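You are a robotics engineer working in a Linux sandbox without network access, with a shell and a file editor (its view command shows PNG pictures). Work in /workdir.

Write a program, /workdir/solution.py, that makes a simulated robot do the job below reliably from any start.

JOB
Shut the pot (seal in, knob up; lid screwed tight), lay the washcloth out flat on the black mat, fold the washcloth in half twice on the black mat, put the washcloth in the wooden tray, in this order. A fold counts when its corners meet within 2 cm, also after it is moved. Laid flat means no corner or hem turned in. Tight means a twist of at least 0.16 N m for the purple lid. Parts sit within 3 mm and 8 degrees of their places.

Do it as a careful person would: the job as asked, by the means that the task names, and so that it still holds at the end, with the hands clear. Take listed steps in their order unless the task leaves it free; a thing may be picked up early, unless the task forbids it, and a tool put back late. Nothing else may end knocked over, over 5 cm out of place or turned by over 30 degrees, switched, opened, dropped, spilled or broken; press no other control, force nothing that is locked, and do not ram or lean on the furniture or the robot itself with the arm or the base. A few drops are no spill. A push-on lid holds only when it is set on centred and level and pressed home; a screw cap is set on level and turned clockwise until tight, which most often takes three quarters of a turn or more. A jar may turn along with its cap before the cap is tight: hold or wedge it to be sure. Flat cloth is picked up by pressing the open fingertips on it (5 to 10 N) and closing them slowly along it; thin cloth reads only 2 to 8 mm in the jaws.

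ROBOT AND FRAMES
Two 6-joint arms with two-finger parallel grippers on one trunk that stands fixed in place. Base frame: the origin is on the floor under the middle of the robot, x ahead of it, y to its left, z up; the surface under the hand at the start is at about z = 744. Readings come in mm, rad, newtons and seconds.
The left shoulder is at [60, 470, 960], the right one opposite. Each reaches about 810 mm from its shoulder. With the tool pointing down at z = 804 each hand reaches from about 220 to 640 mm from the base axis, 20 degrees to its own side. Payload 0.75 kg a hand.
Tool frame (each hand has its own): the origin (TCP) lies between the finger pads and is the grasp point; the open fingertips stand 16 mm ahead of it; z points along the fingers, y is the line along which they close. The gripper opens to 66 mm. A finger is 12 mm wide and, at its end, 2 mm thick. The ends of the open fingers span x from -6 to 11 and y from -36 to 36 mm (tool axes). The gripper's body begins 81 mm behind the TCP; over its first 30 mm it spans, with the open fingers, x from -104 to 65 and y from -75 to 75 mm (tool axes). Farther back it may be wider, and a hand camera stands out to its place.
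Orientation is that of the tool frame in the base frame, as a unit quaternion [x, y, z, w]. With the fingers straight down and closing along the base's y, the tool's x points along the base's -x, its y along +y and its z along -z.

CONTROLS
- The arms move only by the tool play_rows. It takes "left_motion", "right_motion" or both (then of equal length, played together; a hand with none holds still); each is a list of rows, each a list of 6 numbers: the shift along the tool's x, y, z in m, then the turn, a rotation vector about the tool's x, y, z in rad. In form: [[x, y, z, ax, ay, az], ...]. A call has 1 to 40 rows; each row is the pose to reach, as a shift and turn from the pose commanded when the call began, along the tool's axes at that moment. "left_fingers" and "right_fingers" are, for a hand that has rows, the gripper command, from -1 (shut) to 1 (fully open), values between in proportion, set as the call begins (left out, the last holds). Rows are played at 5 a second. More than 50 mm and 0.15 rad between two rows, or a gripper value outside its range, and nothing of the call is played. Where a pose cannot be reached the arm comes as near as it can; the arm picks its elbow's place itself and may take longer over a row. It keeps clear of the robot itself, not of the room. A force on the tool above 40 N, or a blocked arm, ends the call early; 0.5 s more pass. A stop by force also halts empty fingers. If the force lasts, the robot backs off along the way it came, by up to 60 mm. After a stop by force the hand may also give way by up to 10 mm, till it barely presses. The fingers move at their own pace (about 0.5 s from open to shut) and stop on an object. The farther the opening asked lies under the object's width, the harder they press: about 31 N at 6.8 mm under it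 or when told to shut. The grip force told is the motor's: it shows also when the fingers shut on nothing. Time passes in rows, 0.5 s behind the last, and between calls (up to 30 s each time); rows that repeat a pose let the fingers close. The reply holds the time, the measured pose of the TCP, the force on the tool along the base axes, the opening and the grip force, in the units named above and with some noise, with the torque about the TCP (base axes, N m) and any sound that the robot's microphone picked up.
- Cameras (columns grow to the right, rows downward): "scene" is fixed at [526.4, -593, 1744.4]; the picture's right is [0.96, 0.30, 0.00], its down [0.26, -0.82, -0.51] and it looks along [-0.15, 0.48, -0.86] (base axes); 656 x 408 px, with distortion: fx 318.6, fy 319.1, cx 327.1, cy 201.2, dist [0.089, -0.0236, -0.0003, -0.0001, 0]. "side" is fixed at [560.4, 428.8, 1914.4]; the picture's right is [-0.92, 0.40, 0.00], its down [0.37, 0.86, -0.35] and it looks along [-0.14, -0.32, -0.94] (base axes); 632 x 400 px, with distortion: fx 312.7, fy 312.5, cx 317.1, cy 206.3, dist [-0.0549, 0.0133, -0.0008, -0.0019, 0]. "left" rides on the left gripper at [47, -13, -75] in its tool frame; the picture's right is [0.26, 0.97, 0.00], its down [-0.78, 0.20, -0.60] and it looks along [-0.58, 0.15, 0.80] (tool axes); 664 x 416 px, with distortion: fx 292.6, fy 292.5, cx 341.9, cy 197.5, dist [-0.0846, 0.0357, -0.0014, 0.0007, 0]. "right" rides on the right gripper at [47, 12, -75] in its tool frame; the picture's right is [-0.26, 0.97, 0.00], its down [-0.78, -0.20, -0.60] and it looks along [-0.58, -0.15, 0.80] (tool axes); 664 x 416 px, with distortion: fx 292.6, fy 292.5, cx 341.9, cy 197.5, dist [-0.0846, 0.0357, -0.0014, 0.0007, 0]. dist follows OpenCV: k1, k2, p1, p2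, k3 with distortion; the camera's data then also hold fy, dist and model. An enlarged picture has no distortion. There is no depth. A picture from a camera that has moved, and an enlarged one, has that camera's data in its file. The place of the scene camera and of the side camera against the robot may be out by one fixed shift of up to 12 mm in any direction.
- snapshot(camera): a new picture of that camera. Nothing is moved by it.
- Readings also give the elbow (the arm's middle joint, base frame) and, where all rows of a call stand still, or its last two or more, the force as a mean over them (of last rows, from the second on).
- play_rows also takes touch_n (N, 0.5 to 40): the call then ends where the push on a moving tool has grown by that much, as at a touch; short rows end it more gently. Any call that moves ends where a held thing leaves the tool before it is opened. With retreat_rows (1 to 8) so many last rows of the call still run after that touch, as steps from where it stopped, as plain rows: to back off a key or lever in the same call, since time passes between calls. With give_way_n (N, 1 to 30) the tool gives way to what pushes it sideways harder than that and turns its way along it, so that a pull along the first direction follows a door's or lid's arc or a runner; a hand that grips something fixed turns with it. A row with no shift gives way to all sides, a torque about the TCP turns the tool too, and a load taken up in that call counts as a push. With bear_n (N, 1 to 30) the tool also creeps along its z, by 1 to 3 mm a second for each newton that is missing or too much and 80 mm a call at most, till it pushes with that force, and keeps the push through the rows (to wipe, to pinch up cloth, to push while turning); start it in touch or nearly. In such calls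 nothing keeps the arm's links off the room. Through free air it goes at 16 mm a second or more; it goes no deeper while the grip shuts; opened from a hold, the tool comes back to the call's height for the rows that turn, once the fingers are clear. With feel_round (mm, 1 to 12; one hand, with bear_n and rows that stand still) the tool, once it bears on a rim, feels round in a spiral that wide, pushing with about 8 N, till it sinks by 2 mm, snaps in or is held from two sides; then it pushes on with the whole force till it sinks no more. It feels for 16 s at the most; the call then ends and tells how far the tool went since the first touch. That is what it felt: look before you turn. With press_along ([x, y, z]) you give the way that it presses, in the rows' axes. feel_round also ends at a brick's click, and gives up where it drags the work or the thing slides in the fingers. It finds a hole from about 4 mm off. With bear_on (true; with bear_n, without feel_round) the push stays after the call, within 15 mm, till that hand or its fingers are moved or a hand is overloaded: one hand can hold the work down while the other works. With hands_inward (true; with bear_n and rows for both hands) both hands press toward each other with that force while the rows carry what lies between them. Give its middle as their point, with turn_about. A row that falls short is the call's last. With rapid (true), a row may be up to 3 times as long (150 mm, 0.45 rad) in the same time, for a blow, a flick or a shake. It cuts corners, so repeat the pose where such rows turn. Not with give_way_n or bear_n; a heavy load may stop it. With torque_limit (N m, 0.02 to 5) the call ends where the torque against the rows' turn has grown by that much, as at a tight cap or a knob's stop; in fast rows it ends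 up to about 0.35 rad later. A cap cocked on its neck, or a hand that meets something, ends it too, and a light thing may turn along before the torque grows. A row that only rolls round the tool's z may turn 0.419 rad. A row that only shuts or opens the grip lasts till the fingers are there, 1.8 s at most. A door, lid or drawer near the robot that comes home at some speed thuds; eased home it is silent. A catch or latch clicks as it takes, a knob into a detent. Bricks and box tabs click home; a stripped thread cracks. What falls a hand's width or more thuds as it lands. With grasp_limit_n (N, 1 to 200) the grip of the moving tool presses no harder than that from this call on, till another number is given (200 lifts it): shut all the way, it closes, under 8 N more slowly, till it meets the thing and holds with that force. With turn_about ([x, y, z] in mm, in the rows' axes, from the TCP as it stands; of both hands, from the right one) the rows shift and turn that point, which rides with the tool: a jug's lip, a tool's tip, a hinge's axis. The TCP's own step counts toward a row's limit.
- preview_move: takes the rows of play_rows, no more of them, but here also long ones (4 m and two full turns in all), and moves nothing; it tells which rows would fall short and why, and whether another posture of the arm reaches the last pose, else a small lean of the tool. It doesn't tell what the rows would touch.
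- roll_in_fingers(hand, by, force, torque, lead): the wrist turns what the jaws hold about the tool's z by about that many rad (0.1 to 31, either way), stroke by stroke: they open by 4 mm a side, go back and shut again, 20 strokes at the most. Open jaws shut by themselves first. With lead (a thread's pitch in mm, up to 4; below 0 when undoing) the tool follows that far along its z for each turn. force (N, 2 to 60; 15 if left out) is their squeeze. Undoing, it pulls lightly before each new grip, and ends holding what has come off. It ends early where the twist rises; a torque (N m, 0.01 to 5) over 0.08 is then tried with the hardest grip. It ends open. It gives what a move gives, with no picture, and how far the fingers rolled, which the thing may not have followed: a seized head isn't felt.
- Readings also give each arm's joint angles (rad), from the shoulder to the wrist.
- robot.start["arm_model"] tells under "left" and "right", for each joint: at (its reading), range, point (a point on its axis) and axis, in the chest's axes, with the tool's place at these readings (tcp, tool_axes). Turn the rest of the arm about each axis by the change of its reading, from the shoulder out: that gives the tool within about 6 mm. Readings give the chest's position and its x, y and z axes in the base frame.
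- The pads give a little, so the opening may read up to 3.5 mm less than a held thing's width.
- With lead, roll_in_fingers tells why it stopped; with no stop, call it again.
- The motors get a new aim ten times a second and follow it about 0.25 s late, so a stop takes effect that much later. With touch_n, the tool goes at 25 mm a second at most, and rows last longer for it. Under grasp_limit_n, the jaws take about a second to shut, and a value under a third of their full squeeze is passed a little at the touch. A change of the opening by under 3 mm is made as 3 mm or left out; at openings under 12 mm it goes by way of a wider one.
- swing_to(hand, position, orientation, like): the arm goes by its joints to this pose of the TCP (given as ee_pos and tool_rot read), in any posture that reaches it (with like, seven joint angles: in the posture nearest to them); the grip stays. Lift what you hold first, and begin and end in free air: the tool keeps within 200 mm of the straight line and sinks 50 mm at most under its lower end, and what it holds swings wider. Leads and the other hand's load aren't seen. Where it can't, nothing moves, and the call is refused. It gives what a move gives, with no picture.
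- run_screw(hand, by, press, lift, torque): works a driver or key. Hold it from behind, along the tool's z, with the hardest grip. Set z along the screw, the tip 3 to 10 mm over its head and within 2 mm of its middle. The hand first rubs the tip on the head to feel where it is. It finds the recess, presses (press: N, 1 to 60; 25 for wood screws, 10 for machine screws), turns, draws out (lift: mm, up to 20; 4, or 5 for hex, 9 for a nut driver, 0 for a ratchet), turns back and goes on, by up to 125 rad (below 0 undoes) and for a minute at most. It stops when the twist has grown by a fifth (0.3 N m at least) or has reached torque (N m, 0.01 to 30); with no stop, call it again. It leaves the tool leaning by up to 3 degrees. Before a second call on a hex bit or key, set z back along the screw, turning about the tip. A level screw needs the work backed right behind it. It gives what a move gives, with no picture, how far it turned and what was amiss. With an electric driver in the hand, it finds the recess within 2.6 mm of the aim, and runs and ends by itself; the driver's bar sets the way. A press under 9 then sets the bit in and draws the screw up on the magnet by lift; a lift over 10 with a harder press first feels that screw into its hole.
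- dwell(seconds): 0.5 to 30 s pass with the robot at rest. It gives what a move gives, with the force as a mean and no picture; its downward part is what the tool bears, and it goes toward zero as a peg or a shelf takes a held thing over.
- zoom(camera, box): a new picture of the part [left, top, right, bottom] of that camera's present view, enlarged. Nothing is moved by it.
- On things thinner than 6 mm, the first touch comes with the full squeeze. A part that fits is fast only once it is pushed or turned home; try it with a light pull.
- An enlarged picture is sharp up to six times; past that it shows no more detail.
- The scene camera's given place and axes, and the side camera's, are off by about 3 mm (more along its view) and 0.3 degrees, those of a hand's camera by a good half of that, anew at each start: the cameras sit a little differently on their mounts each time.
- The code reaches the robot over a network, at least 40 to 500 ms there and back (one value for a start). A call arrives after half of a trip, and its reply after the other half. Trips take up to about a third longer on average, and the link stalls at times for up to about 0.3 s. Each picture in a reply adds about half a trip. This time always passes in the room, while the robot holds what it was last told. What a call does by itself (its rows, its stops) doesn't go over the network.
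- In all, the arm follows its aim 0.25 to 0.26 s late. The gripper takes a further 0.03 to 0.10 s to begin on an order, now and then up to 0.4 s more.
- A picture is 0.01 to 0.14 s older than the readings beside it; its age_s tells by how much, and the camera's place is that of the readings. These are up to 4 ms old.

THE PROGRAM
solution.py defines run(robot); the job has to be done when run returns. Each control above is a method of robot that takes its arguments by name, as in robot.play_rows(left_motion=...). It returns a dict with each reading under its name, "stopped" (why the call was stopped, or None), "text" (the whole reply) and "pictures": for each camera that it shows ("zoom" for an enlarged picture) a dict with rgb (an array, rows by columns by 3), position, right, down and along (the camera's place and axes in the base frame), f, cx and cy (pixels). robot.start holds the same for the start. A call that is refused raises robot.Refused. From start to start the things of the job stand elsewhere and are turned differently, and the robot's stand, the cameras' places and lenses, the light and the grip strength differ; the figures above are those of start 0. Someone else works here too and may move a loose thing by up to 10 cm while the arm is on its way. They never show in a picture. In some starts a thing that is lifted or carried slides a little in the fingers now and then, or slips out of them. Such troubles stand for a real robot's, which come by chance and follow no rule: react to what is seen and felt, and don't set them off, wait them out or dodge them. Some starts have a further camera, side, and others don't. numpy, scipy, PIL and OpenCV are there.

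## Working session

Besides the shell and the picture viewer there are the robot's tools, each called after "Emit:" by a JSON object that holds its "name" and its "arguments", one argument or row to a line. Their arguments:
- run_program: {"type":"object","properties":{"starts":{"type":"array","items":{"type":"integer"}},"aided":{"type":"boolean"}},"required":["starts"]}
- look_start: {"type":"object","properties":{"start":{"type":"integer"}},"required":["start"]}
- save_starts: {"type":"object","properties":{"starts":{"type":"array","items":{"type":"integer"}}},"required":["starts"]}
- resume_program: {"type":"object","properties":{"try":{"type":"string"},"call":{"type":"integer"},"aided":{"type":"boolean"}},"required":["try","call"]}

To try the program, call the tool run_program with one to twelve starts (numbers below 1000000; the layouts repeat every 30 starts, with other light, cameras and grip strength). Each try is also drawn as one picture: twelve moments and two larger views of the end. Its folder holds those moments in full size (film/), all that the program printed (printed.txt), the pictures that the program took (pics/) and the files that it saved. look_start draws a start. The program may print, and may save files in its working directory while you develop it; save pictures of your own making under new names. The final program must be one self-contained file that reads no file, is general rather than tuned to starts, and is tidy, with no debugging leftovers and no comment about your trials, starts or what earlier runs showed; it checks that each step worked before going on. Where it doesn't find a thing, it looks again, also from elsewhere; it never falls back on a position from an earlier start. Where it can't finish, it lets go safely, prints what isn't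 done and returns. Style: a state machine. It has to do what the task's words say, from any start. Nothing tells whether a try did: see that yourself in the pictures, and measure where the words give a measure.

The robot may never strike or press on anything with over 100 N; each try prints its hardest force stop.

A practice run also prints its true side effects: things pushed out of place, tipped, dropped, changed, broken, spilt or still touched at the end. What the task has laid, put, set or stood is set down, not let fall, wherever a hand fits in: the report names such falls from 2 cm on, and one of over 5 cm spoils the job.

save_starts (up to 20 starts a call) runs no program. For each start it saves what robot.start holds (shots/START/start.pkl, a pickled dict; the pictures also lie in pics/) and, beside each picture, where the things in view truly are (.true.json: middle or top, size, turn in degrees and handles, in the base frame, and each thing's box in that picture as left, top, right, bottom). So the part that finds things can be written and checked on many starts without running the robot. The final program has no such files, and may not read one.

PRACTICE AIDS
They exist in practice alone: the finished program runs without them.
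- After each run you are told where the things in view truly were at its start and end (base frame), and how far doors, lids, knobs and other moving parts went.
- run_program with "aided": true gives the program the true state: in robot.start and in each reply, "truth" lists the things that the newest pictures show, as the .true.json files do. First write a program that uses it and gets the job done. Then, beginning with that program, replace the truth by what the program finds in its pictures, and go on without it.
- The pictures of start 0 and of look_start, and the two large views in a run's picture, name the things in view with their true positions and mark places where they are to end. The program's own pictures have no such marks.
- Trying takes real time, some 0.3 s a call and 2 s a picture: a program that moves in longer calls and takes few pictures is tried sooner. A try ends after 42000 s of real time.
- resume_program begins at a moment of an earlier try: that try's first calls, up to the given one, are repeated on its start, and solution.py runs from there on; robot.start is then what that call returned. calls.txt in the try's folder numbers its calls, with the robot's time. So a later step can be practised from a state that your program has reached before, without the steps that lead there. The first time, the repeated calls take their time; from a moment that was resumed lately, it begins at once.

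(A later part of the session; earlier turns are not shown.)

Emit:
{"name": "run_program", "arguments": {
  "starts": [222,223,224,225,226,227,228,229,230,231,232,233],
  "aided": true
}}

```text
start 222: the program ran to its end; ended at 1514 s after 744 calls; force stops 4, the hardest at 50 N; side effects: none; picture: runs/243_start222/film.png
truly, at the start (base frame, mm): body butter pot middle [391.0, 278.0, 766.0], turned 90.0 degrees; white seal middle [386.0, 436.0, 746.0], turned -82.0 degrees; purple lid middle [470.0, 508.0, 750.0], turned -61.0 degrees; washcloth middle [575.0, 325.0, 755.0], its own corners [[622.0, 330.0, 745.0], [620.0, 247.0, 741.0], [535.0, 310.0, 741.0], [547.0, 486.0, 742.0]], 36% lying open; black mat top [540.0, 0.0, 744.0], turned -90.0 degrees; cloth tray top [584.0, -380.0, 746.0], turned -85.0 degrees
truly, at the end (base frame, mm): body butter pot middle [401.0, 330.0, 766.0], turned 77.0 degrees; white seal middle [400.0, 330.0, 792.0], turned -78.0 degrees; purple lid middle [401.0, 330.0, 793.0], turned 152.0 degrees; washcloth middle [531.0, -386.0, 750.0], its own corners [[581.0, -304.0, 753.0], [578.0, -296.0, 749.0], [584.0, -302.0, 750.0], [589.0, -309.0, 747.0]], 27% lying open; black mat top [540.0, 0.0, 744.0], turned -90.0 degrees; cloth tray top [585.0, -381.0, 746.0], turned -85.0 degrees; wooden tray middle [585.0, -381.0, 754.0], turned -85.0 degrees
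insert_seal: the seal did not get to the pot
fold_twice: the finger did not get under the cloth
fold_twice: the finger did not get under the cloth
fold_twice: the finger did not get under the cloth
lay: the cloth slipped or the hand was stopped

start 223: the program ran to its end; ended at 524 s after 325 calls; force stops 0; side effects: none; picture: runs/243_start223/film.png
truly, at the start (base frame, mm): body butter pot middle [354.0, 429.0, 766.0], turned 7.0 degrees; white seal middle [268.0, 482.0, 746.0], turned -109.0 degrees; purple lid middle [355.0, 527.0, 750.0], turned 66.0 degrees; washcloth middle [579.0, 408.0, 762.0], its own corners [[604.0, 407.0, 741.0], [662.0, 328.0, 750.0], [494.0, 432.0, 742.0], [527.0, 527.0, 741.0]], 29% lying open; black mat top [490.0, 50.0, 744.0], turned -90.0 degrees; cloth tray top [493.0, -357.0, 746.0], turned -98.0 degrees
truly, at the end (base frame, mm): body butter pot middle [345.0, 427.0, 766.0], turned -14.0 degrees; white seal middle [344.0, 427.0, 792.0], turned -142.0 degrees; purple lid middle [345.0, 427.0, 793.0], turned -75.0 degrees; washcloth middle [439.0, -346.0, 750.0], its own corners [[512.0, -276.0, 750.0], [513.0, -279.0, 752.0], [509.0, -280.0, 747.0], [509.0, -277.0, 748.0]], 26% lying open; black mat top [490.0, 50.0, 744.0], turned -90.0 degrees; cloth tray top [493.0, -358.0, 746.0], turned -98.0 degrees; wooden tray middle [493.0, -358.0, 754.0], turned -98.0 degrees
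Done.

start 224: the program ran to its end; ended at 522 s after 322 calls; force stops 0; side effects: none; picture: runs/243_start224/film.png
truly, at the start (base frame, mm): body butter pot middle [339.0, 327.0, 766.0], turned -68.0 degrees; white seal middle [357.0, 444.0, 746.0], turned 83.0 degrees; purple lid middle [335.0, 545.0, 750.0], turned -18.0 degrees; washcloth middle [546.0, 432.0, 762.0], its own corners [[562.0, 430.0, 741.0], [601.0, 344.0, 741.0], [467.0, 466.0, 741.0], [480.0, 557.0, 742.0]], 26% lying open; black mat top [490.0, 50.0, 744.0], turned -90.0 degrees; cloth tray top [463.0, -355.0, 746.0], turned -90.0 degrees
truly, at the end (base frame, mm): body butter pot middle [327.0, 328.0, 766.0], turned -85.0 degrees; white seal middle [326.0, 329.0, 792.0], turned 42.0 degrees; purple lid middle [327.0, 328.0, 793.0], turned -159.0 degrees; washcloth middle [418.0, -357.0, 750.0], its own corners [[476.0, -280.0, 748.0], [478.0, -287.0, 747.0], [477.0, -276.0, 751.0], [477.0, -271.0, 749.0]], 27% lying open; black mat top [490.0, 50.0, 744.0], turned -90.0 degrees; cloth tray top [463.0, -356.0, 746.0], turned -90.0 degrees; wooden tray middle [463.0, -356.0, 754.0], turned -90.0 degrees
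Done.

start 225: the program ran to its end; ended at 575 s after 347 calls; force stops 0; side effects: none; picture: runs/243_start225/film.png
truly, at the start (base frame, mm): body butter pot middle [352.0, 399.0, 766.0], turned -26.0 degrees; white seal middle [276.0, 403.0, 746.0], turned 6.0 degrees; purple lid middle [342.0, 508.0, 750.0], turned 153.0 degrees; washcloth middle [564.0, 402.0, 757.0], its own corners [[608.0, 405.0, 745.0], [610.0, 311.0, 741.0], [512.0, 449.0, 741.0], [533.0, 547.0, 742.0]], 31% lying open; black mat top [490.0, 50.0, 744.0], turned -90.0 degrees; cloth tray top [571.0, -327.0, 746.0], turned -93.0 degrees
truly, at the end (base frame, mm): body butter pot middle [370.0, 311.0, 766.0], turned -53.0 degrees; white seal middle [369.0, 311.0, 792.0], turned -29.0 degrees; purple lid middle [370.0, 311.0, 793.0], turned -18.0 degrees; washcloth middle [513.0, -324.0, 750.0], its own corners [[577.0, -245.0, 755.0], [577.0, -247.0, 757.0], [572.0, -248.0, 747.0], [569.0, -247.0, 752.0]], 26% lying open; black mat top [490.0, 50.0, 744.0], turned -90.0 degrees; cloth tray top [571.0, -327.0, 746.0], turned -93.0 degrees; wooden tray middle [571.0, -327.0, 754.0], turned -93.0 degrees
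stretch: the fingers got no hold of the cloth
Done.

start 226: the program ran to its end; ended at 814 s after 452 calls; force stops 0; side effects: none; picture: runs/243_start226/film.png
truly, at the start (base frame, mm): body butter pot middle [360.0, 265.0, 766.0], turned 18.0 degrees; white seal middle [435.0, 355.0, 746.0], turned 178.0 degrees; purple lid middle [430.0, 463.0, 750.0], turned 1.0 degrees; washcloth middle [623.0, 392.0, 761.0], its own corners [[649.0, 413.0, 741.0], [705.0, 320.0, 741.0], [535.0, 403.0, 742.0], [574.0, 491.0, 743.0]], 27% lying open; black mat top [540.0, 0.0, 744.0], turned -90.0 degrees; cloth tray top [538.0, -396.0, 746.0], turned -96.0 degrees
truly, at the end (base frame, mm): body butter pot middle [354.0, 264.0, 766.0], turned -41.0 degrees; white seal middle [354.0, 264.0, 792.0], turned 100.0 degrees; purple lid middle [354.0, 264.0, 793.0], turned 144.0 degrees; washcloth middle [488.0, -392.0, 751.0], its own corners [[559.0, -323.0, 750.0], [544.0, -335.0, 752.0], [566.0, -334.0, 748.0], [551.0, -320.0, 750.0]], 26% lying open; black mat top [540.0, 0.0, 744.0], turned -90.0 degrees; cloth tray top [538.0, -397.0, 746.0], turned -96.0 degrees; wooden tray middle [538.0, -397.0, 754.0], turned -96.0 degrees
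set_lid_on: the lid did not go over the neck
fold_once: the first fold is not neat
Done.

start 227: the program ran to its end; ended at 572 s after 320 calls; force stops 0; side effects: none; picture: runs/243_start227/film.png
truly, at the start (base frame, mm): body butter pot middle [380.0, 340.0, 766.0], turned 1.0 degrees; white seal middle [367.0, 270.0, 746.0], turned -107.0 degrees; purple lid middle [412.0, 439.0, 750.0], turned 103.0 degrees; washcloth middle [634.0, 390.0, 760.0], its own corners [[635.0, 375.0, 741.0], [657.0, 295.0, 741.0], [556.0, 441.0, 741.0], [628.0, 524.0, 742.0]], 27% lying open; black mat top [540.0, 0.0, 744.0], turned -90.0 degrees; cloth tray top [494.0, -378.0, 746.0], turned -89.0 degrees
truly, at the end (base frame, mm): body butter pot middle [369.0, 343.0, 766.0], turned -17.0 degrees; white seal middle [369.0, 343.0, 792.0], turned -90.0 degrees; purple lid middle [369.0, 343.0, 793.0], turned -8.0 degrees; washcloth middle [447.0, -375.0, 750.0], its own corners [[504.0, -291.0, 754.0], [507.0, -297.0, 753.0], [508.0, -299.0, 747.0], [505.0, -295.0, 755.0]], 26% lying open; black mat top [540.0, 0.0, 744.0], turned -90.0 degrees; cloth tray top [494.0, -378.0, 746.0], turned -89.0 degrees; wooden tray middle [494.0, -378.0, 754.0], turned -89.0 degrees
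Done.

start 228: the program ran to its end; ended at 554 s after 319 calls; force stops 0; side effects: none; picture: runs/243_start228/film.png
truly, at the start (base frame, mm): body butter pot middle [393.0, 372.0, 766.0], turned 174.0 degrees; white seal middle [311.0, 407.0, 746.0], turned -19.0 degrees; purple lid middle [384.0, 592.0, 750.0], turned 67.0 degrees; washcloth middle [586.0, 395.0, 757.0], its own corners [[632.0, 392.0, 747.0], [614.0, 311.0, 741.0], [535.0, 452.0, 741.0], [576.0, 545.0, 751.0]], 28% lying open; black mat top [490.0, 50.0, 744.0], turned -90.0 degrees; cloth tray top [479.0, -324.0, 746.0], turned -91.0 degrees
truly, at the end (base frame, mm): body butter pot middle [383.0, 370.0, 766.0], turned 157.0 degrees; white seal middle [383.0, 371.0, 792.0], turned -38.0 degrees; purple lid middle [383.0, 370.0, 793.0], turned -63.0 degrees; washcloth middle [419.0, -327.0, 750.0], its own corners [[479.0, -255.0, 747.0], [488.0, -252.0, 759.0], [487.0, -250.0, 747.0], [476.0, -253.0, 748.0]], 27% lying open; black mat top [490.0, 50.0, 744.0], turned -90.0 degrees; cloth tray top [479.0, -325.0, 746.0], turned -91.0 degrees; wooden tray middle [479.0, -325.0, 754.0], turned -91.0 degrees
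Done.

start 229: the program ran to its end; ended at 549 s after 295 calls; force stops 0; side effects: none; picture: runs/243_start229/film.png
truly, at the start (base frame, mm): body butter pot middle [336.0, 286.0, 766.0], turned 176.0 degrees; white seal middle [451.0, 560.0, 746.0], turned 86.0 degrees; purple lid middle [317.0, 384.0, 750.0], turned -173.0 degrees; washcloth middle [551.0, 314.0, 756.0], its own corners [[587.0, 313.0, 741.0], [618.0, 223.0, 750.0], [498.0, 308.0, 741.0], [502.0, 458.0, 742.0]], 37% lying open; black mat top [490.0, 0.0, 744.0], turned -90.0 degrees; cloth tray top [483.0, -407.0, 746.0], turned -109.0 degrees
truly, at the end (base frame, mm): body butter pot middle [367.0, 355.0, 766.0], turned 147.0 degrees; white seal middle [366.0, 356.0, 792.0], turned 125.0 degrees; purple lid middle [367.0, 355.0, 793.0], turned 45.0 degrees; washcloth middle [420.0, -388.0, 750.0], its own corners [[496.0, -323.0, 750.0], [498.0, -331.0, 749.0], [502.0, -334.0, 747.0], [496.0, -323.0, 756.0]], 26% lying open; black mat top [490.0, 0.0, 744.0], turned -90.0 degrees; cloth tray top [483.0, -407.0, 746.0], turned -109.0 degrees; wooden tray middle [483.0, -407.0, 754.0], turned -109.0 degrees
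Done.

start 230: the program ran to its end; ended at 482 s after 284 calls; force stops 0; side effects: none; picture: runs/243_start230/film.png
truly, at the start (base frame, mm): body butter pot middle [353.0, 337.0, 766.0], turned -120.0 degrees; white seal middle [324.0, 585.0, 746.0], turned 110.0 degrees; purple lid middle [375.0, 496.0, 750.0], turned 164.0 degrees; washcloth middle [571.0, 397.0, 760.0], its own corners [[609.0, 393.0, 747.0], [600.0, 302.0, 741.0], [522.0, 465.0, 741.0], [592.0, 554.0, 747.0]], 29% lying open; black mat top [490.0, 50.0, 744.0], turned -90.0 degrees; cloth tray top [465.0, -347.0, 746.0], turned -88.0 degrees
truly, at the end (base frame, mm): body butter pot middle [346.0, 340.0, 766.0], turned -122.0 degrees; white seal middle [346.0, 340.0, 792.0], turned 57.0 degrees; purple lid middle [346.0, 340.0, 793.0], turned 43.0 degrees; washcloth middle [413.0, -346.0, 750.0], its own corners [[478.0, -269.0, 749.0], [478.0, -275.0, 748.0], [481.0, -278.0, 747.0], [480.0, -268.0, 751.0]], 26% lying open; black mat top [490.0, 50.0, 744.0], turned -90.0 degrees; cloth tray top [465.0, -347.0, 746.0], turned -88.0 degrees; wooden tray middle [465.0, -347.0, 754.0], turned -88.0 degrees
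Done.

start 231: the program ran to its end; ended at 559 s after 314 calls; force stops 0; side effects: none; picture: runs/243_start231/film.png
truly, at the start (base frame, mm): body butter pot middle [404.0, 276.0, 766.0], turned -51.0 degrees; white seal middle [300.0, 306.0, 746.0], turned -160.0 degrees; purple lid middle [401.0, 503.0, 750.0], turned -74.0 degrees; washcloth middle [570.0, 361.0, 756.0], its own corners [[605.0, 353.0, 741.0], [632.0, 261.0, 748.0], [499.0, 405.0, 741.0], [556.0, 520.0, 742.0]], 35% lying open; black mat top [490.0, 0.0, 744.0], turned -90.0 degrees; cloth tray top [577.0, -377.0, 746.0], turned -84.0 degrees
truly, at the end (base frame, mm): body butter pot middle [398.0, 279.0, 766.0], turned -60.0 degrees; white seal middle [397.0, 279.0, 792.0], turned -165.0 degrees; purple lid middle [398.0, 279.0, 793.0], turned 158.0 degrees; washcloth middle [520.0, -388.0, 751.0], its own corners [[578.0, -313.0, 752.0], [567.0, -310.0, 774.0], [567.0, -299.0, 762.0], [556.0, -329.0, 749.0]], 26% lying open; black mat top [490.0, 0.0, 744.0], turned -90.0 degrees; cloth tray top [578.0, -380.0, 746.0], turned -83.0 degrees; wooden tray middle [578.0, -380.0, 754.0], turned -83.0 degrees
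Done.

start 232: the program ran to its end; ended at 631 s after 351 calls; force stops 0; side effects: none; picture: runs/243_start232/film.png
truly, at the start (base frame, mm): body butter pot middle [357.0, 288.0, 766.0], turned -29.0 degrees; white seal middle [347.0, 376.0, 746.0], turned 119.0 degrees; purple lid middle [338.0, 474.0, 750.0], turned -165.0 degrees; washcloth middle [580.0, 389.0, 765.0], its own corners [[588.0, 389.0, 741.0], [598.0, 290.0, 750.0], [532.0, 436.0, 741.0], [555.0, 515.0, 741.0]], 24% lying open; black mat top [490.0, 0.0, 744.0], turned -90.0 degrees; cloth tray top [558.0, -396.0, 746.0], turned -100.0 degrees
truly, at the end (base frame, mm): body butter pot middle [343.0, 291.0, 766.0], turned -49.0 degrees; white seal middle [342.0, 292.0, 792.0], turned 85.0 degrees; purple lid middle [343.0, 291.0, 793.0], turned 54.0 degrees; washcloth middle [501.0, -391.0, 750.0], its own corners [[578.0, -334.0, 747.0], [567.0, -328.0, 770.0], [576.0, -323.0, 750.0], [576.0, -328.0, 748.0]], 26% lying open; black mat top [490.0, 0.0, 744.0], turned -90.0 degrees; cloth tray top [557.0, -397.0, 746.0], turned -100.0 degrees; wooden tray middle [557.0, -397.0, 754.0], turned -100.0 degrees
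set_lid_on: the lid did not go over the neck
judge_cloth: the cloth is out of reach
Done.

start 233: the program ran to its end; ended at 1109 s after 628 calls; force stops 1, the hardest at 60 N; side effects: none; picture: runs/243_start233/film.png
truly, at the start (base frame, mm): body butter pot middle [316.0, 413.0, 766.0], turned -118.0 degrees; white seal middle [238.0, 442.0, 746.0], turned -86.0 degrees; purple lid middle [277.0, 526.0, 750.0], turned -117.0 degrees; washcloth middle [508.0, 464.0, 760.0], its own corners [[530.0, 458.0, 741.0], [565.0, 387.0, 741.0], [420.0, 462.0, 742.0], [456.0, 606.0, 743.0]], 32% lying open; black mat top [440.0, 100.0, 744.0], turned -90.0 degrees; cloth tray top [457.0, -309.0, 746.0], turned -98.0 degrees
truly, at the end (base frame, mm): body butter pot middle [306.0, 476.0, 766.0], turned -143.0 degrees; white seal middle [306.0, 476.0, 792.0], turned -99.0 degrees; purple lid middle [306.0, 476.0, 793.0], turned 147.0 degrees; washcloth middle [401.0, -295.0, 751.0], its own corners [[477.0, -235.0, 747.0], [476.0, -230.0, 752.0], [475.0, -225.0, 750.0], [465.0, -222.0, 750.0]], 26% lying open; black mat top [440.0, 100.0, 744.0], turned -90.0 degrees; cloth tray top [457.0, -309.0, 746.0], turned -98.0 degrees; wooden tray middle [457.0, -309.0, 754.0], turned -98.0 degrees
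stretch: the cloth slipped or the hand was stopped
lay: the cloth slipped or the hand was stopped
fold_once: the first fold is not neat
judge_cloth: from close by the cloth does not look as it did
Done.
```

```bash
cd /workdir; for d in runs/243_*; do echo $d; grep -E "REL (fold2|pulled|clamped|in tray|stowed)|SLIP|TROUBLE|stopped:|HALT|END" $d/log.txt | cut -c1-170; done
```

```text
runs/243_start222
[37 63s]    stopped: stopped in row 7 (left hand): the held thing left the tool; the commanded pose is now the measured one
[37 63s] TROUBLE insert_seal the seal did not get to the pot
[127 242s]    stopped: stopped in row 27 (left hand): the torque grew by the amount asked; the commanded pose is now the measured one
[256 517s]    stopped: stopped in row 6 (left hand): the force on the tool passed its limit at 50 N (the readings are from after the stop) (hand on the other arm); the co
[256 517s] TROUBLE fold_twice the finger did not get under the cloth
[263 527s]    stopped: stopped in row 3 (right hand): the arm was blocked (hand on the other arm); the commanded pose is now the measured one
[432 896s]    stopped: stopped in row 6 (left hand): the force on the tool passed its limit at 47 N (the readings are from after the stop) (hand on the other arm); the co
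[432 896s] TROUBLE fold_twice the finger did not get under the cloth
[439 906s]    stopped: stopped in row 3 (right hand): the arm was blocked; the commanded pose is now the measured one
[590 1228s]    stopped: stopped in row 6 (left hand): the force on the tool passed its limit at 48 N (the readings are from after the stop) (hand on the other arm); the c
[590 1228s] TROUBLE fold_twice the finger did not get under the cloth
[592 1231s]    stopped: stopped in row 5 (right hand): the force on the tool passed its limit at 47 N (the readings are from after the stop) (hand on the other arm); the 
[612 1271s]    stopped: stopped in row 4 (left hand): the held thing left the tool; the commanded pose is now the measured one
[612 1271s] TROUBLE lay the cloth slipped or the hand was stopped
[717 1460s] REL fold2 BR [494,58,1] TR-BR [8,24,3] BL [498,81,11] TL-BL [-4,5,-9] BL-BR [4,23,10] ALL 28.0 xy 28.0
[726 1478s] REL pulled BR [494,58,1] TR-BR [8,25,3] BL [494,87,8] TL-BL [-1,2,-7] BL-BR [0,29,7] ALL 31.0 xy 31.0
[735 1496s] REL clamped BR [494,58,1] TR-BR [8,25,4] BL [491,91,4] TL-BL [0,2,-3] BL-BR [-3,33,3] ALL 35.1 xy 35.1
[741 1508s] REL in tray BR [591,-297,3] TR-BR [-5,7,3] BL [583,-291,9] TL-BL [-3,7,-4] BL-BR [-8,6,6] ALL 17.1 xy 17.0
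[744 1514s] HALT look_into_tray
runs/243_start223
[98 149s]    stopped: stopped in row 28 (left hand): the torque grew by the amount asked; the commanded pose is now the measured one
[288 476s] REL fold2 BR [444,90,1] TR-BR [0,2,2] BL [453,86,4] TL-BL [-6,7,1] BL-BR [9,-4,3] ALL 10.9 xy 10.8
[297 488s] REL pulled BR [444,90,1] TR-BR [0,2,2] BL [451,91,4] TL-BL [-4,3,0] BL-BR [7,1,3] ALL 7.7 xy 7.1
[306 502s] REL clamped BR [444,90,1] TR-BR [0,2,2] BL [450,93,4] TL-BL [-4,3,0] BL-BR [6,3,3] ALL 7.3 xy 6.7
[312 512s] REL in tray BR [517,-274,3] TR-BR [-1,3,1] BL [520,-272,8] TL-BL [0,2,-2] BL-BR [3,2,5] ALL 6.2 xy 5.0
[319 519s] REL stowed BR [516,-275,3] TR-BR [0,3,1] BL [520,-274,8] TL-BL [-1,3,-2] BL-BR [4,1,5] ALL 6.5 xy 5.0
[324 521s] SLIP [-4.7  9.1] yaw -0.53
[325 524s] END steps 4
runs/243_start224
[102 157s]    stopped: stopped in row 28 (left hand): the torque grew by the amount asked; the commanded pose is now the measured one
[285 473s] REL fold2 BR [456,71,1] TR-BR [-2,9,1] BL [455,84,5] TL-BL [2,2,-3] BL-BR [-1,13,4] ALL 15.1 xy 15.0
[294 485s] REL pulled BR [456,71,1] TR-BR [-2,9,1] BL [451,91,3] TL-BL [2,2,-2] BL-BR [-5,20,2] ALL 22.2 xy 22.2
[303 500s] REL clamped BR [456,71,1] TR-BR [-2,10,1] BL [449,95,3] TL-BL [3,1,-2] BL-BR [-7,24,2] ALL 25.3 xy 25.3
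[309 510s] REL in tray BR [477,-277,3] TR-BR [-2,7,1] BL [476,-265,7] TL-BL [0,5,-2] BL-BR [-1,12,4] ALL 17.1 xy 17.0
[316 516s] REL stowed BR [477,-277,3] TR-BR [-2,7,1] BL [476,-266,7] TL-BL [0,5,-2] BL-BR [-1,11,4] ALL 16.2 xy 16.0
[321 519s] SLIP [-4. -1.] yaw 8.78
[322 522s] END steps 4
runs/243_start225
[104 170s]    stopped: stopped in row 29 (left hand): the torque grew by the amount asked; the commanded pose is now the measured one
[161 267s] TROUBLE stretch the fingers got no hold of the cloth
[310 522s] REL fold2 BR [444,86,1] TR-BR [-2,-2,6] BL [454,82,7] TL-BL [-3,6,3] BL-BR [10,-4,6] ALL 12.3 xy 12.2
[319 535s] REL pulled BR [444,86,1] TR-BR [-3,2,3] BL [451,89,8] TL-BL [-2,3,0] BL-BR [7,3,7] ALL 10.8 xy 10.0
[328 551s] REL clamped BR [444,86,1] TR-BR [-3,2,3] BL [451,92,7] TL-BL [-2,2,0] BL-BR [7,6,6] ALL 11.2 xy 10.8
[334 562s] REL in tray BR [572,-249,3] TR-BR [-3,1,5] BL [576,-247,13] TL-BL [1,1,-1] BL-BR [4,2,10] ALL 11.0 xy 8.2
[341 569s] REL stowed BR [572,-249,3] TR-BR [-3,1,5] BL [577,-248,13] TL-BL [0,2,-2] BL-BR [5,1,10] ALL 11.2 xy 8.2
[346 572s] SLIP [0.2 8. ] yaw 8.47
[347 575s] END steps 4
runs/243_start226
[84 119s] TROUBLE set_lid_on the lid did not go over the neck
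[130 217s]    stopped: stopped in row 35 (left hand): the torque grew by the amount asked; the commanded pose is now the measured one
[239 437s] TROUBLE fold_once the first fold is not neat
[415 762s] REL fold2 BR [509,78,2] TR-BR [-15,8,4] BL [493,68,7] TL-BL [10,16,-3] BL-BR [-16,-10,5] ALL 19.5 xy 18.9
[424 775s] REL pulled BR [509,78,2] TR-BR [-17,12,2] BL [491,73,6] TL-BL [9,15,-2] BL-BR [-18,-5,4] ALL 20.9 xy 20.8
[433 791s] REL clamped BR [509,78,2] TR-BR [-18,13,2] BL [490,75,6] TL-BL [9,15,-3] BL-BR [-19,-3,4] ALL 22.3 xy 22.2
[439 801s] REL in tray BR [566,-333,4] TR-BR [-15,14,2] BL [545,-334,8] TL-BL [14,12,-2] BL-BR [-21,-1,4] ALL 21.4 xy 21.0
[446 808s] REL stowed BR [566,-334,4] TR-BR [-15,14,2] BL [544,-335,8] TL-BL [15,12,-2] BL-BR [-22,-1,4] ALL 22.4 xy 22.0
[451 811s] SLIP [-5.2  7.8] yaw -2.66
[452 814s] END steps 4
runs/243_start227
[99 167s]    stopped: stopped in row 27 (left hand): the torque grew by the amount asked; the commanded pose is now the measured one
[283 515s] REL fold2 BR [490,86,1] TR-BR [-1,3,5] BL [500,79,7] TL-BL [-8,12,2] BL-BR [10,-7,6] ALL 14.9 xy 14.9
[292 529s] REL pulled BR [490,86,1] TR-BR [-1,4,4] BL [494,89,7] TL-BL [-4,7,0] BL-BR [4,3,6] ALL 11.7 xy 10.0
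[301 546s] REL clamped BR [490,86,1] TR-BR [-1,4,3] BL [493,92,7] TL-BL [-3,4,0] BL-BR [3,6,6] ALL 11.7 xy 10.0
[307 557s] REL in tray BR [510,-296,3] TR-BR [-1,2,6] BL [507,-292,12] TL-BL [-2,4,-2] BL-BR [-3,4,9] ALL 11.7 xy 9.4
[314 565s] REL stowed BR [510,-296,3] TR-BR [-1,2,6] BL [507,-292,11] TL-BL [-1,4,-1] BL-BR [-3,4,8] ALL 11.4 xy 8.9
[319 569s] SLIP [-3. -0.] yaw 9.01
[320 572s] END steps 4
runs/243_start228
[112 190s]    stopped: stopped in row 28 (left hand): the torque grew by the amount asked; the commanded pose is now the measured one
[282 498s] REL fold2 BR [438,84,1] TR-BR [-2,-1,1] BL [451,84,14] TL-BL [-6,7,-13] BL-BR [13,0,13] ALL 19.2 xy 15.0
[291 512s] REL pulled BR [438,84,1] TR-BR [-3,2,1] BL [448,93,11] TL-BL [-4,2,-10] BL-BR [10,9,10] ALL 17.3 xy 14.8
[300 529s] REL clamped BR [438,84,1] TR-BR [-3,3,1] BL [448,95,11] TL-BL [-4,2,-10] BL-BR [10,11,10] ALL 17.9 xy 15.3
[306 540s] REL in tray BR [475,-253,3] TR-BR [-3,2,1] BL [484,-250,15] TL-BL [-1,2,-12] BL-BR [9,3,12] ALL 16.3 xy 12.0
[313 547s] REL stowed BR [475,-254,3] TR-BR [-3,2,1] BL [484,-251,15] TL-BL [-1,2,-12] BL-BR [9,3,12] ALL 16.3 xy 12.0
[318 551s] SLIP [ 9.7 -3.9] yaw 7.23
[319 554s] END steps 4
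runs/243_start229
[112 203s]    stopped: stopped in row 32 (left hand): the torque grew by the amount asked; the commanded pose is now the measured one
[258 488s] REL fold2 BR [439,76,1] TR-BR [-5,1,2] BL [442,80,8] TL-BL [-7,4,-3] BL-BR [3,4,7] ALL 9.9 xy 8.9
[267 504s] REL pulled BR [439,76,1] TR-BR [-5,2,2] BL [437,87,9] TL-BL [-3,0,-4] BL-BR [-2,11,8] ALL 13.7 xy 12.1
[276 521s] REL clamped BR [439,76,1] TR-BR [-5,2,1] BL [434,90,9] TL-BL [-1,-1,-7] BL-BR [-5,14,8] ALL 16.9 xy 14.9
[282 533s] REL in tray BR [490,-327,3] TR-BR [-4,3,2] BL [484,-315,12] TL-BL [0,-1,-6] BL-BR [-6,12,9] ALL 16.2 xy 13.4
[289 541s] REL stowed BR [490,-327,3] TR-BR [-4,3,2] BL [484,-316,12] TL-BL [0,0,-6] BL-BR [-6,11,9] ALL 15.4 xy 12.5
[294 546s] SLIP [-4.  -0.9] yaw -5.71
[295 549s] END steps 4
runs/243_start230
[106 176s]    stopped: stopped in row 26 (left hand): the torque grew by the amount asked; the commanded pose is now the measured one
[247 426s] REL fold2 BR [439,75,1] TR-BR [-3,2,1] BL [439,85,4] TL-BL [-3,1,-1] BL-BR [0,10,3] ALL 11.6 xy 11.4
[256 440s] REL pulled BR [439,75,1] TR-BR [-4,3,2] BL [434,93,2] TL-BL [-1,-2,-1] BL-BR [-5,18,1] ALL 18.7 xy 18.7
[265 456s] REL clamped BR [439,75,1] TR-BR [-4,3,1] BL [433,95,2] TL-BL [-1,-2,-1] BL-BR [-6,20,1] ALL 20.9 xy 20.9
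[271 467s] REL in tray BR [481,-273,3] TR-BR [-2,2,1] BL [480,-263,7] TL-BL [-2,-1,-2] BL-BR [-1,10,4] ALL 10.8 xy 10.0
[278 475s] REL stowed BR [481,-274,3] TR-BR [-3,3,1] BL [480,-264,7] TL-BL [-2,-1,-2] BL-BR [-1,10,4] ALL 10.8 xy 10.0
[283 478s] SLIP [-5.  -0.8] yaw 4.05
[284 482s] END steps 4
runs/243_start231
[105 178s]    stopped: stopped in row 27 (left hand): the torque grew by the amount asked; the commanded pose is now the measured one
[277 502s] REL fold2 BR [427,75,6] TR-BR [-20,-16,-4] BL [426,68,30] TL-BL [-11,15,-8] BL-BR [-1,-7,24] ALL 35.0 xy 25.6
[286 516s] REL pulled BR [427,75,6] TR-BR [-20,-17,-4] BL [418,79,28] TL-BL [-2,9,-16] BL-BR [-9,4,22] ALL 35.2 xy 31.3
[295 533s] REL clamped BR [427,75,6] TR-BR [-20,-17,-4] BL [418,82,26] TL-BL [-1,7,-16] BL-BR [-9,7,20] ALL 35.7 xy 32.6
[301 544s] REL in tray BR [582,-315,8] TR-BR [-22,-16,-4] BL [571,-309,29] TL-BL [1,8,-12] BL-BR [-11,6,21] ALL 35.1 xy 32.3
[308 552s] REL stowed BR [582,-318,8] TR-BR [-22,-16,-3] BL [571,-315,30] TL-BL [0,11,-12] BL-BR [-11,3,22] ALL 34.5 xy 32.0
[313 556s] SLIP [9.2 3.5] yaw 13.81
[314 559s] END steps 4
runs/243_start232
[80 117s] TROUBLE set_lid_on the lid did not go over the neck
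[131 221s]    stopped: stopped in row 29 (left hand): the torque grew by the amount asked; the commanded pose is now the measured one
[204 378s] TROUBLE judge_cloth the cloth is out of reach
[314 572s] REL fold2 BR [432,79,1] TR-BR [-3,2,1] BL [434,75,23] TL-BL [-2,11,-21] BL-BR [2,-4,22] ALL 23.8 xy 11.2
[323 587s] REL pulled BR [432,79,1] TR-BR [-4,4,0] BL [421,90,20] TL-BL [9,1,-19] BL-BR [-11,11,19] ALL 24.6 xy 15.6
[332 604s] REL clamped BR [432,79,1] TR-BR [-5,5,0] BL [421,90,20] TL-BL [9,2,-19] BL-BR [-11,11,19] ALL 24.6 xy 15.6
[338 616s] REL in tray BR [576,-329,3] TR-BR [-2,5,1] BL [565,-320,26] TL-BL [9,3,-21] BL-BR [-11,9,23] ALL 27.0 xy 14.2
[345 624s] REL stowed BR [576,-331,3] TR-BR [-2,6,1] BL [565,-325,26] TL-BL [9,5,-20] BL-BR [-11,6,23] ALL 26.2 xy 12.5
[350 628s] SLIP [ 8.9 -2.3] yaw -3.1
[351 631s] END steps 4
runs/243_start233
[32 43s]    stopped: stopped in row 9 (left hand): the force on the tool passed its limit at 60 N (the readings are from after the stop); the commanded pose is now the me
[117 178s]    stopped: stopped in row 28 (left hand): the torque grew by the amount asked; the commanded pose is now the measured one
[154 256s]    stopped: stopped in row 4 (right hand): the held thing left the tool; the commanded pose is now the measured one
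[154 256s] TROUBLE stretch the cloth slipped or the hand was stopped
[310 559s]    stopped: stopped in row 17 (left hand): the held thing left the tool; the commanded pose is now the measured one
[310 559s] TROUBLE lay the cloth slipped or the hand was stopped
[411 757s] TROUBLE fold_once the first fold is not neat
[440 804s] TROUBLE judge_cloth from close by the cloth does not look as it did
[591 1059s] REL fold2 BR [428,94,1] TR-BR [-16,8,5] BL [429,94,7] TL-BL [-2,3,-4] BL-BR [1,0,6] ALL 18.8 xy 18.8
[600 1072s] REL pulled BR [428,94,1] TR-BR [-17,9,2] BL [424,102,6] TL-BL [-1,3,-3] BL-BR [-4,8,5] ALL 19.3 xy 19.2
[609 1087s] REL clamped BR [428,94,1] TR-BR [-17,10,1] BL [423,104,5] TL-BL [-1,2,-3] BL-BR [-5,10,4] ALL 19.7 xy 19.7
[615 1096s] REL in tray BR [481,-235,3] TR-BR [-12,12,3] BL [480,-229,8] TL-BL [-1,4,-2] BL-BR [-1,6,5] ALL 17.2 xy 17.0
[622 1103s] REL stowed BR [481,-235,3] TR-BR [-12,13,3] BL [480,-230,8] TL-BL [-1,5,-2] BL-BR [-1,5,5] ALL 17.9 xy 17.7
[627 1106s] SLIP [ 6.  -0.2] yaw -1.71
[628 1108s] END steps 4
```

```bash
cd /workdir && awk '/^\[2[3-6][0-9] /' runs/243_start222/log.txt | cut -c1-250; ls runs/243_start222 | grep -E "^(d2[4-6]|ck)" | tr '\n' ' '; sed -n '250,264p' runs/243_start222/calls.txt | cut -c1-200
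```

```text
[234 471s] view area 0.48 [([495, 105], 91, 1.0, [144, 300]), ([347, 101], 92, 1.0, [300, 144]), ([493, -195], 89, 0.9, [294, 144]), ([342, -193], 82, 0.9, [144, 294])]
[234 471s] cloth [[493, -194, 2], [491, -195, 1], [492, 104, 2], [494, 100, 3]] open 0.51 top 11.0 pairs 5 all 299
[234 471s] sheet [419.4 -45.1] sides [145.2 297.5 145.  299.7] fill 1.007 gaps [2.8 4.4 2.1 1.7] share 0.498 blunt [17. 12. 15. 15.] turn -0.64
[235 471s] REL fold1 BR [493,-194,2] TR-BR [-2,-1,-1] BL [494,100,3] TL-BL [-2,4,-1]
[235 471s] STATE fold_twice 1
[236 475s] checkpoint 236_fold_twice
[237 475s] REL start BR [493,-194,2] TR-BR [-2,-1,-1] BL [494,100,3] TL-BL [-2,4,-1]
[240 486s]   stroked right [467.6  14.4   3. ] by [ 3.3 -7.7  2.8] [6.5 9.7 2.7]
[243 489s] REL staggered BR [493,-194,2] TR-BR [-2,-1,-1] BL [498,83,2] TL-BL [-6,21,0]
[245 494s] view area 0.07 []
[245 494s] cloth [[493, -194, 2], [491, -195, 1], [492, 104, 2], [498, 83, 2]] open 0.51 top 16.0 pairs 22 all 299
[245 494s]   close look left [493.5 104.1] [1.3 1.4] err [2.7 1.4]
[248 500s] view area 0.09 [([352, 109], 78, 1.0, [72, 60])]
[248 500s]   close look right [348.4 104.1] [2.6 0.5] err [-141.2    0.5]
[250 505s]   landed right [355.8  88.7   1.5] off [4.7 4.8 1.4] yaw 90.16 lean [ 4.9 11.5] roll 4.63 [ -6.5 -10.6  11.8]
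[251 507s]   shut right 2.2 moved [7.  5.  1.9] roll 4.7 [-3.  -3.  11.5]
[252 507s] cloth [[493, -194, 2], [491, -195, 1], [492, 104, 1], [496, 87, 3]] open 0.51 top 15.0 pairs 18 all 299
[253 510s]   carried right 2.2 [361.6  93.5  55.5] off [-1.2 -0.1 -6.5] yaw 90.16 tilt 42.55
[256 517s]    stopped: stopped in row 6 (left hand): the force on the tool passed its limit at 50 N (the readings are from after the stop) (hand on the other arm); the commanded pose is now the measured one
[256 517s]    told: {'stopped in row 6 (left hand)': 'the force on the tool passed its limit at 50 N (the readings are from after the stop) (hand on the other arm); the commanded pose is now the measured one'}
[256 517s] TROUBLE fold_twice the finger did not get under the cloth
[257 517s] cloth [[491, -183, 2], [489, -185, 1], [483, 114, 3], [487, 103, 3]] open 0.46 top 61.0 pairs 12 all 299
[258 519s]    told: {'right hand out of reach, approached as far as the arm can': 'row 4 (row 4: the arm would meet the other arm; short by 10.0 mm and 0.035 rad)'}
[261 523s] STATE find_cloth 2
[262 525s] checkpoint 262_find_cloth
[263 527s]    stopped: stopped in row 3 (right hand): the arm was blocked (hand on the other arm); the commanded pose is now the measured one
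[263 527s]    told: {'stopped in row 3 (right hand)': 'the arm was blocked (hand on the other arm); the commanded pose is now the measured one'}
[264 527s] view area 0.45 []
[268 532s] view area 0.49 [([340, 114], 85, 1.0, [300, 138]), ([486, 115], 92, 1.0, [138, 300]), ([340, -184], 88, 0.9, [144, 294]), ([491, -186], 84, 0.9, [300, 144])]
[268 532s] cloth [[490, -183, 2], [489, -185, 1], [484, 113, 1], [488, 104, 2]] open 0.5 top 11.0 pairs 10 all 298
[268 532s] sheet [414.8 -35.8] sides [146.2 299.9 147.3 298.5] fill 1.005 gaps [5.3 1.9 2.9 0.7] share 0.504 blunt [17. 17. 17. 15.] turn -0.35
[268 532s] STATE judge_cloth 4
ck.idx ck_031_insert_seal.pkl ck_044_insert_seal.pkl ck_088_set_lid_on.pkl ck_133_find_cloth.pkl ck_139_trail.pkl ck_154_stretch.pkl ck_187_lay.pkl ck_197_groom.pkl ck_214_fold_once.pkl ck_236_fold_twice.pkl ck_262_find_cloth.pkl ck_277_lay.pkl ck_295_lay.pkl ck_305_trail.pkl ck_320_stretch.pkl ck_362_lay.pkl ck_373_groom.pkl ck_390_fold_once.pkl ck_412_fold_twice.pkl ck_438_find_cloth.pkl ck_453_lay.pkl ck_471_lay.pkl ck_481_trail.pkl ck_496_stretch.pkl ck_529_lay.pkl ck_539_groom.pkl ck_548_fold_once.pkl ck_570_fold_twice.pkl ck_596_find_cloth.pkl ck_611_lay.pkl ck_622_find_cloth.pkl ck_637_lay.pkl ck_647_fold_once.pkl ck_669_fold_twice.pkl ck_720_stow.pkl d245_view.jpg d248_view.jpg d252_peek.jpg d257_trouble.jpg d264_view.jpg d268_view.jpg 250 505.2 s play_rows
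251 506.9 s play_rows
252 507.3 s zoom
253 509.6 s play_rows
254 513.0 s play_rows
255 514.9 s play_rows
256 517.0 s play_rows
257 517.3 s snapshot
258 519.3 s play_rows
259 520.8 s play_rows
260 521.9 s play_rows
261 523.4 s play_rows
262 524.8 s dwell
263 527.2 s play_rows
264 527.6 s snapshot
```

```bash
cd /workdir && sed -n 1,296p src/30_arm.py
```

```text
class Arm:
    """One arm: its geometry, its calibration and the play that friction gives its joints."""

    PLAY = np.array([1.2, 10.5, 6.5, 0.8, 3.2, 2.4]) / 1000
    STIFFNESS = np.array([72, 265, 227, 47, 78, 12]) * 1000.0
    # Joint offsets, sag, shoulder shift, link lengths, and the camera mount's turn and shift.
    SPREAD = np.r_[0.02, 0.015, 0.015, 0.06, 0.06, 0.08, [0.008] * 3, 10, 10, 5, 2.5, 2.5, [0.005] * 3, [1.5] * 3]
    # How far the wrist may be from the shoulder and the elbow behind it, and how far a low hand must be ahead of it.
    STRETCH, ELBOW_ROOM, TRUNK_ROOM = 575.0, 100.0, 188.0
    BODY = np.array([[x, y, z] for x, y in ((-104, -35), (-104, 35), (65, -40), (65, 40), (0, -75), (0, 75))
                     for z in (-81, -140)], float)

    def __init__(self, name, start):
        model = start["arm_model"][name]
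        points = np.array(model["point"], float)
        self.name = name
        self.side = 1.0 if name == LEFT else -1.0
        self.shoulder = np.array(start["chest position"]) + points[1]
        self.upper, self.fore = length(points[3] - points[1]), length(points[5] - points[3])
        self.hand = length(model["tcp"] - points[5])
        self.calibration = np.zeros(len(self.SPREAD))
        self.lag = np.zeros(6)
        self.strain = np.zeros(6)
        self.fingers = None
        self.walls = np.full(2, np.inf)
        self.read(start)
        self.mount = self.reading.inverse() @ Picture(start["pictures"][name]).pose

    def read(self, reply):
        rotation = Rotation.from_quat(reply[self.name + "_tool_rot"]).as_matrix()
        self.reading = Pose(reply[self.name + "_ee_pos"], rotation)
        self.opening = reply[self.name + "_opening"]
        self.force = np.array(reply.get(self.name + "_mean force", reply[self.name + "_force"]))
        self.moment = np.array(reply[self.name + "_moment"])  # DEV

    @property
    def pose(self):
        return self.true_pose(self.reading)

    def wrist(self, pose):
        return pose.p - self.hand * pose.R[:, 2]

    def joints(self, pose):
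        """The six joint axes, and a point on each, with the tool at this pose."""
        wrist = self.wrist(pose)
        span = wrist - self.shoulder
        pitch = unit([-span[1], span[0], 0.0])
        distance = min(length(span), self.upper + self.fore - 1)
        bend = np.arccos((self.upper ** 2 + distance ** 2 - self.fore ** 2) / (2 * self.upper * distance))
        elbow = self.shoulder + self.upper * turn(-bend * pitch) @ unit(span)
        forearm = unit(wrist - elbow)
        axes = np.array([UP, pitch, pitch, forearm, unit(np.cross(forearm, pose.R[:, 2])), pose.R[:, 2]])
        return axes, np.array([self.shoulder, self.shoulder, elbow, wrist, wrist, wrist])

    def jacobian(self, pose):
        axes, points = self.joints(pose)
        return np.hstack([axes, np.cross(axes, pose.p - points)]).T

    def true_pose(self, reading, calibration=None, joints=None):
        x = self.calibration if calibration is None else calibration
        axes, points = joints or self.joints(reading)
        load = (points[3] + reading.p) / 2
        levers = (np.cross(load - points, -UP) * axes).sum(axis=1) / 400
        angles = x[:6] + np.array([0, x[6], x[7], x[8], x[8], 0]) * levers
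        p, R = reading.p, reading.R
        for axis, point, angle in zip(axes[::-1], points[::-1], angles[::-1]):
            joint = turn(axis * angle)
            p, R = point + joint @ (p - point), joint @ R
        return Pose(p + x[9:12] + x[12] * unit(points[2] - points[1]) + x[13] * axes[3], R)

    def reading_for(self, pose, rounds=3):
        reading = pose
        for _ in range(rounds):
            reading = reading @ self.true_pose(reading).inverse() @ pose
        return reading

    def true_mount(self, calibration=None):
        x = self.calibration if calibration is None else calibration
        return self.mount.twisted(x[14:20])

    def place_picture(self, picture):
        """Gives a picture from this hand its calibrated pose."""
        if not hasattr(picture, "reading"):
            picture.reading = picture.pose @ self.mount.inverse()
        picture.tool = self.true_pose(picture.reading)
        picture.pose = picture.tool @ self.true_mount()

    def calibrate(self, pictures, mat, reaches):
        """Fits the calibration to the mat's edges; returns how many edge points agree."""
        joints = [self.joints(picture.reading) for picture in pictures]
        for reach in reaches:
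            matches = [mat.match_edge(picture, reach) for picture in pictures]

            def misses(x):
                mount = self.true_mount(x)
                return np.concatenate([match.misses(self.true_pose(match.picture.reading, x, j) @ mount)
                                       for match, j in zip(matches, joints)])

            self.calibration = robust_fit(misses, self.SPREAD, self.calibration, max(1.5, reach / 8), rounds=3)
            for picture in pictures:
                self.place_picture(picture)
        errors = np.abs(misses(self.calibration))
        log("calibrate", self.name, len(errors), (errors < 1.5).sum(), np.median(errors).round(2), np.degrees(self.calibration[:9]), self.calibration[9:14], np.degrees(self.calibration[14:17]), self.calibration[17:])  # DEV
        return int((errors < 1.5).sum())

    def reaches(self, pose, stretch=STRETCH):
        body = pose.p + self.BODY @ pose.R.T
        if (length(self.wrist(pose) - self.shoulder) > stretch + 40
                or (body[:, :2] > self.walls - 8).any() or body[:, 2].min() < MAT_Z + 15):
            return False
        reading = self.reading_for(pose, 1)
        if reading.p[2] < MAT_Z + 140 and reading.p[0] - 120 * reading.R[0, 2] < self.shoulder[0] + self.TRUNK_ROOM:
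            return False
        axes, points = self.joints(reading)
        elbow, span = points[2:4] - self.shoulder
        roll = np.arccos(np.clip(axes[4] @ reading.R[:, 1], -1, 1))
        bend, in_plane = np.arccos(axes[3] @ axes[5]), axes[4] @ axes[1]
        return (length(span) < stretch and length(span[:2]) > 120
                and elbow[2] > 0.185 * self.upper and elbow[:2] @ unit(span[:2]) > -self.ELBOW_ROOM
                and (0.17 if in_plane > 0.85 else 0.3) < bend < 2.05 and roll < 2.8 and in_plane > 0.3)

    def balls(self):
        """Centres and radii of balls that fill the arm as it stands."""
        pose = self.pose
        points = self.joints(pose)[1]
        chain = [(points[1], 70), (points[2], 65), (points[3], 60), (pose.p - 120 * pose.R[:, 2], 105),
                 (pose.p - 45 * pose.R[:, 2], 55), (pose.tip, 8 + self.opening / 2)]
        return [(a + (b - a) * t, r + (s - r) * t)
                for (a, r), (b, s) in zip(chain, chain[1:]) for t in np.linspace(0, 1, 8)]

    def azimuth(self, point):
        return bearing(np.asarray(point)[:2] - self.shoulder[:2])

    def roll(self, pose):
        """The hand's yaw, were it not leaning, from the arm's own heading."""
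        upright = turn(tilt_of(pose.R) * unit(np.cross(pose.R[:, 2], -UP))) @ pose.R
        return wrap(bearing(-upright[:, 0]) - self.azimuth(pose.p))

    def pushing(self, pose, force):
        """The pose to aim at for the soft joints to push with this force at the fingertips of pose."""
        jacobian = self.jacobian(pose)
        torques = jacobian.T @ np.r_[np.cross(pose.tip - pose.p, force), force]
        return pose.twisted(jacobian @ (torques / self.STIFFNESS))

    @property
    def aim(self):
        """Where the hand would be if it touched nothing."""
        return self.true_pose(self.reading.twisted(self.strain))

    @property
    def command(self):
        """What the motors were last told, as a reading."""
        free = self.reading.twisted(self.strain)
        return free.twisted(self.jacobian(free) @ self.lag)

    def rows(self, poses):
        """Rows that lead through these poses, with each joint's play taken up, and the play that is left."""
        previous, command = self.reading.twisted(self.strain), self.command
        lag, rows = self.lag, [np.zeros(6)]
        for pose in poses:
            reading = self.reading_for(pose)
            jacobian = self.jacobian(reading)
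            change = np.linalg.lstsq(jacobian, previous.twist_to(reading), rcond=None)[0]
            lag = np.clip(lag + change * self.PLAY / 0.0006, -self.PLAY, self.PLAY)
            row = command.inverse() @ reading.twisted(jacobian @ lag)
            spin = rotation_vector(row.R)
            spin += 2 * np.pi * unit(spin) * np.round((rows[-1][3:] - spin) @ unit(spin) / (2 * np.pi))
            step = np.r_[row.p / 1000, spin] - rows[-1]
            rows.append(rows[-1] + step / max(1, length(step[:3]) / 0.049, length(step[3:]) / 0.147))
            previous = reading
        return np.round(rows[1:], 5).tolist(), lag


class Rig:
    """The robot: calibrated moves and pictures."""

    def __init__(self, robot):
        self.robot = robot
        self.left, self.right = Arm(LEFT, robot.start), Arm(RIGHT, robot.start)
        self.arms = (self.left, self.right)
        self.first = {name: Picture(data) for name, data in robot.start["pictures"].items()}
        self.fixed = {name: picture.pose for name, picture in self.first.items() if name not in (LEFT, RIGHT)}
        self.reply = robot.start

    def call(self, control, **arguments):
        try:
            self.reply = getattr(self.robot, control)(**arguments)
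        except self.robot.Refused as refusal:
            raise Trouble(f"{control} was refused: {refusal}") from refusal
        note_reply(control, arguments, self.reply)  # DEV
        if LEFT + "_ee_pos" in self.reply:
            for arm in self.arms:
                arm.read(self.reply)
        return self.reply

    def play(self, paths, openings=None, touching=False, **options):
        """Plays a pose a row for each arm in paths; returns why it stopped early, if it did."""
        count = max(len(path) for path in paths.values())
        for first in range(0, count, 40):
            arguments, lags, ends = dict(options), {}, {}
            for arm, path in paths.items():
                poses = (path + path[-1:] * (count - len(path)))[first:first + 40]
                arguments[arm.name + "_motion"], lags[arm] = arm.rows(poses)
                ends[arm] = arm.reading_for(poses[-1])
                if openings and arm in openings:
                    arguments[arm.name + "_fingers"] = float(np.clip(2 * openings[arm] / FULL_OPENING - 1, -1, 1))
            reply = self.call("play_rows", **arguments)
            stopped = reply["stopped"] or next((key for key in reply if "out of reach" in key), None)
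            for arm in paths:
                note_lag(arm, lags[arm], ends[arm], paths[arm], touching or stopped)  # DEV
                if not stopped:
                    arm.lag, arm.strain = lags[arm], touching * arm.reading.twist_to(ends[arm])
                elif "row's line" in stopped:
                    arm.lag = lags[arm]
                else:
                    arm.lag, arm.strain = np.zeros(6), np.zeros(6)
            if stopped:
                return stopped
        return None

    def move(self, goals, speed=170.0, rest=0, **options):
        """Leads each arm in straight legs through its goal or list of goals, all in step."""
        legs = {arm: [arm.aim] + (goal if isinstance(goal, list) else [goal]) for arm, goal in goals.items()}
        count = max(len(stops) for stops in legs.values())
        paths = {arm: [] for arm in goals}
        for k in range(1, count):
            starts = {arm: stops[min(k - 1, len(stops) - 1)] for arm, stops in legs.items()}
            twists = {arm: starts[arm].twist_to(stops[min(k, len(stops) - 1)]) for arm, stops in legs.items()}
            rows = max(max(length(t[3:]) / (speed / 5), length(t[:3]) / 0.12) for t in twists.values())
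            rows = max(1, int(np.ceil(rows)))
            for arm in goals:
                paths[arm] += [starts[arm].twisted(twists[arm] * i / rows) for i in range(1, rows + 1)]
        return self.play({arm: path + path[-1:] * rest for arm, path in paths.items()}, **options)

    def settle(self, arm, pose, tolerance=1.2, **options):
        """Moves the hand to pose and corrects what it falls short by."""
        for _ in range(3):
            stopped = self.move({arm: pose}, rest=2, **options)
            log("   settle", arm.pose.twist_to(pose)[3:], np.degrees(arm.pose.twist_to(pose)[:3]))  # DEV
            if stopped or length(arm.pose.p - pose.p) < tolerance:
                break
        return stopped

    def press(self, arm, pose, force):
        """Touches what the hand meets at about pose and presses straight down on it, till about that force is read."""
        stopped = self.move({arm: arm.pushing(pose, -2 * UP)}, speed=25, rest=2, touching=True)
        log("   press touch", arm.force, pose.twist_to(arm.pose)[3:])  # DEV
        pose, asked = pose.shifted((arm.pose.p[2] - pose.p[2]) * UP), 0.4 * force
        for _ in range(6):
            if stopped or force - arm.force[2] < 2.0:
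                break
            stopped = self.move({arm: arm.pushing(pose, -asked * UP)}, speed=40, rest=2, touching=True)
            log("   press", asked, arm.force, pose.twist_to(arm.pose)[3:])  # DEV
            asked += 0.55 * (force - arm.force[2])
        return stopped

    def ease(self, arms):
        """Takes the push off without moving the hands."""
        motions = {}
        for arm in arms:
            row = arm.command.inverse() @ arm.reading
            whole = np.r_[row.p / 1000, rotation_vector(row.R)]
            motions[arm.name + "_motion"] = [(whole * share).tolist() for share in (0.25, 0.5, 0.75, 1.0)]
            arm.lag, arm.strain = np.zeros(6), np.zeros(6)
        self.call("play_rows", **motions)

    def shut(self, arms, force=200, rows=3):
        """Shuts the fingers where they stand."""
        aims = {arm: arm.reading.twisted(arm.strain) for arm in arms}
        self.still(arms, rows, {arm: 0 for arm in arms}, grasp_limit_n=force)
        for arm in arms:
            arm.strain = arm.reading.twist_to(aims[arm])

    def still(self, arms, rows=1, openings=None, **options):
        """Rows that stand still, to work the fingers or to bear on something."""
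        for arm in arms:
            options[arm.name + "_motion"] = [[0.0] * 6] * rows
            if openings and arm in openings:
                options[arm.name + "_fingers"] = float(np.clip(2 * openings[arm] / FULL_OPENING - 1, -1, 1))
        return self.call("play_rows", **options)["stopped"]

    def look(self, camera, box=None):
        """A picture, enlarged if a box is given, with its calibrated pose."""
        if box is None:
            data = self.call("snapshot", camera=camera)["pictures"][camera]
        else:
            data = self.call("zoom", camera=camera, box=[int(round(v)) for v in box])["pictures"]["zoom"]
        picture = Picture(data, self.first[camera].table_colour)
        if camera in self.fixed:
            picture.pose = self.fixed[camera]
        else:
            getattr(self, camera).place_picture(picture)
        self.mark_hidden(camera, picture)
        note_picture(camera, picture)  # DEV
        return picture
```

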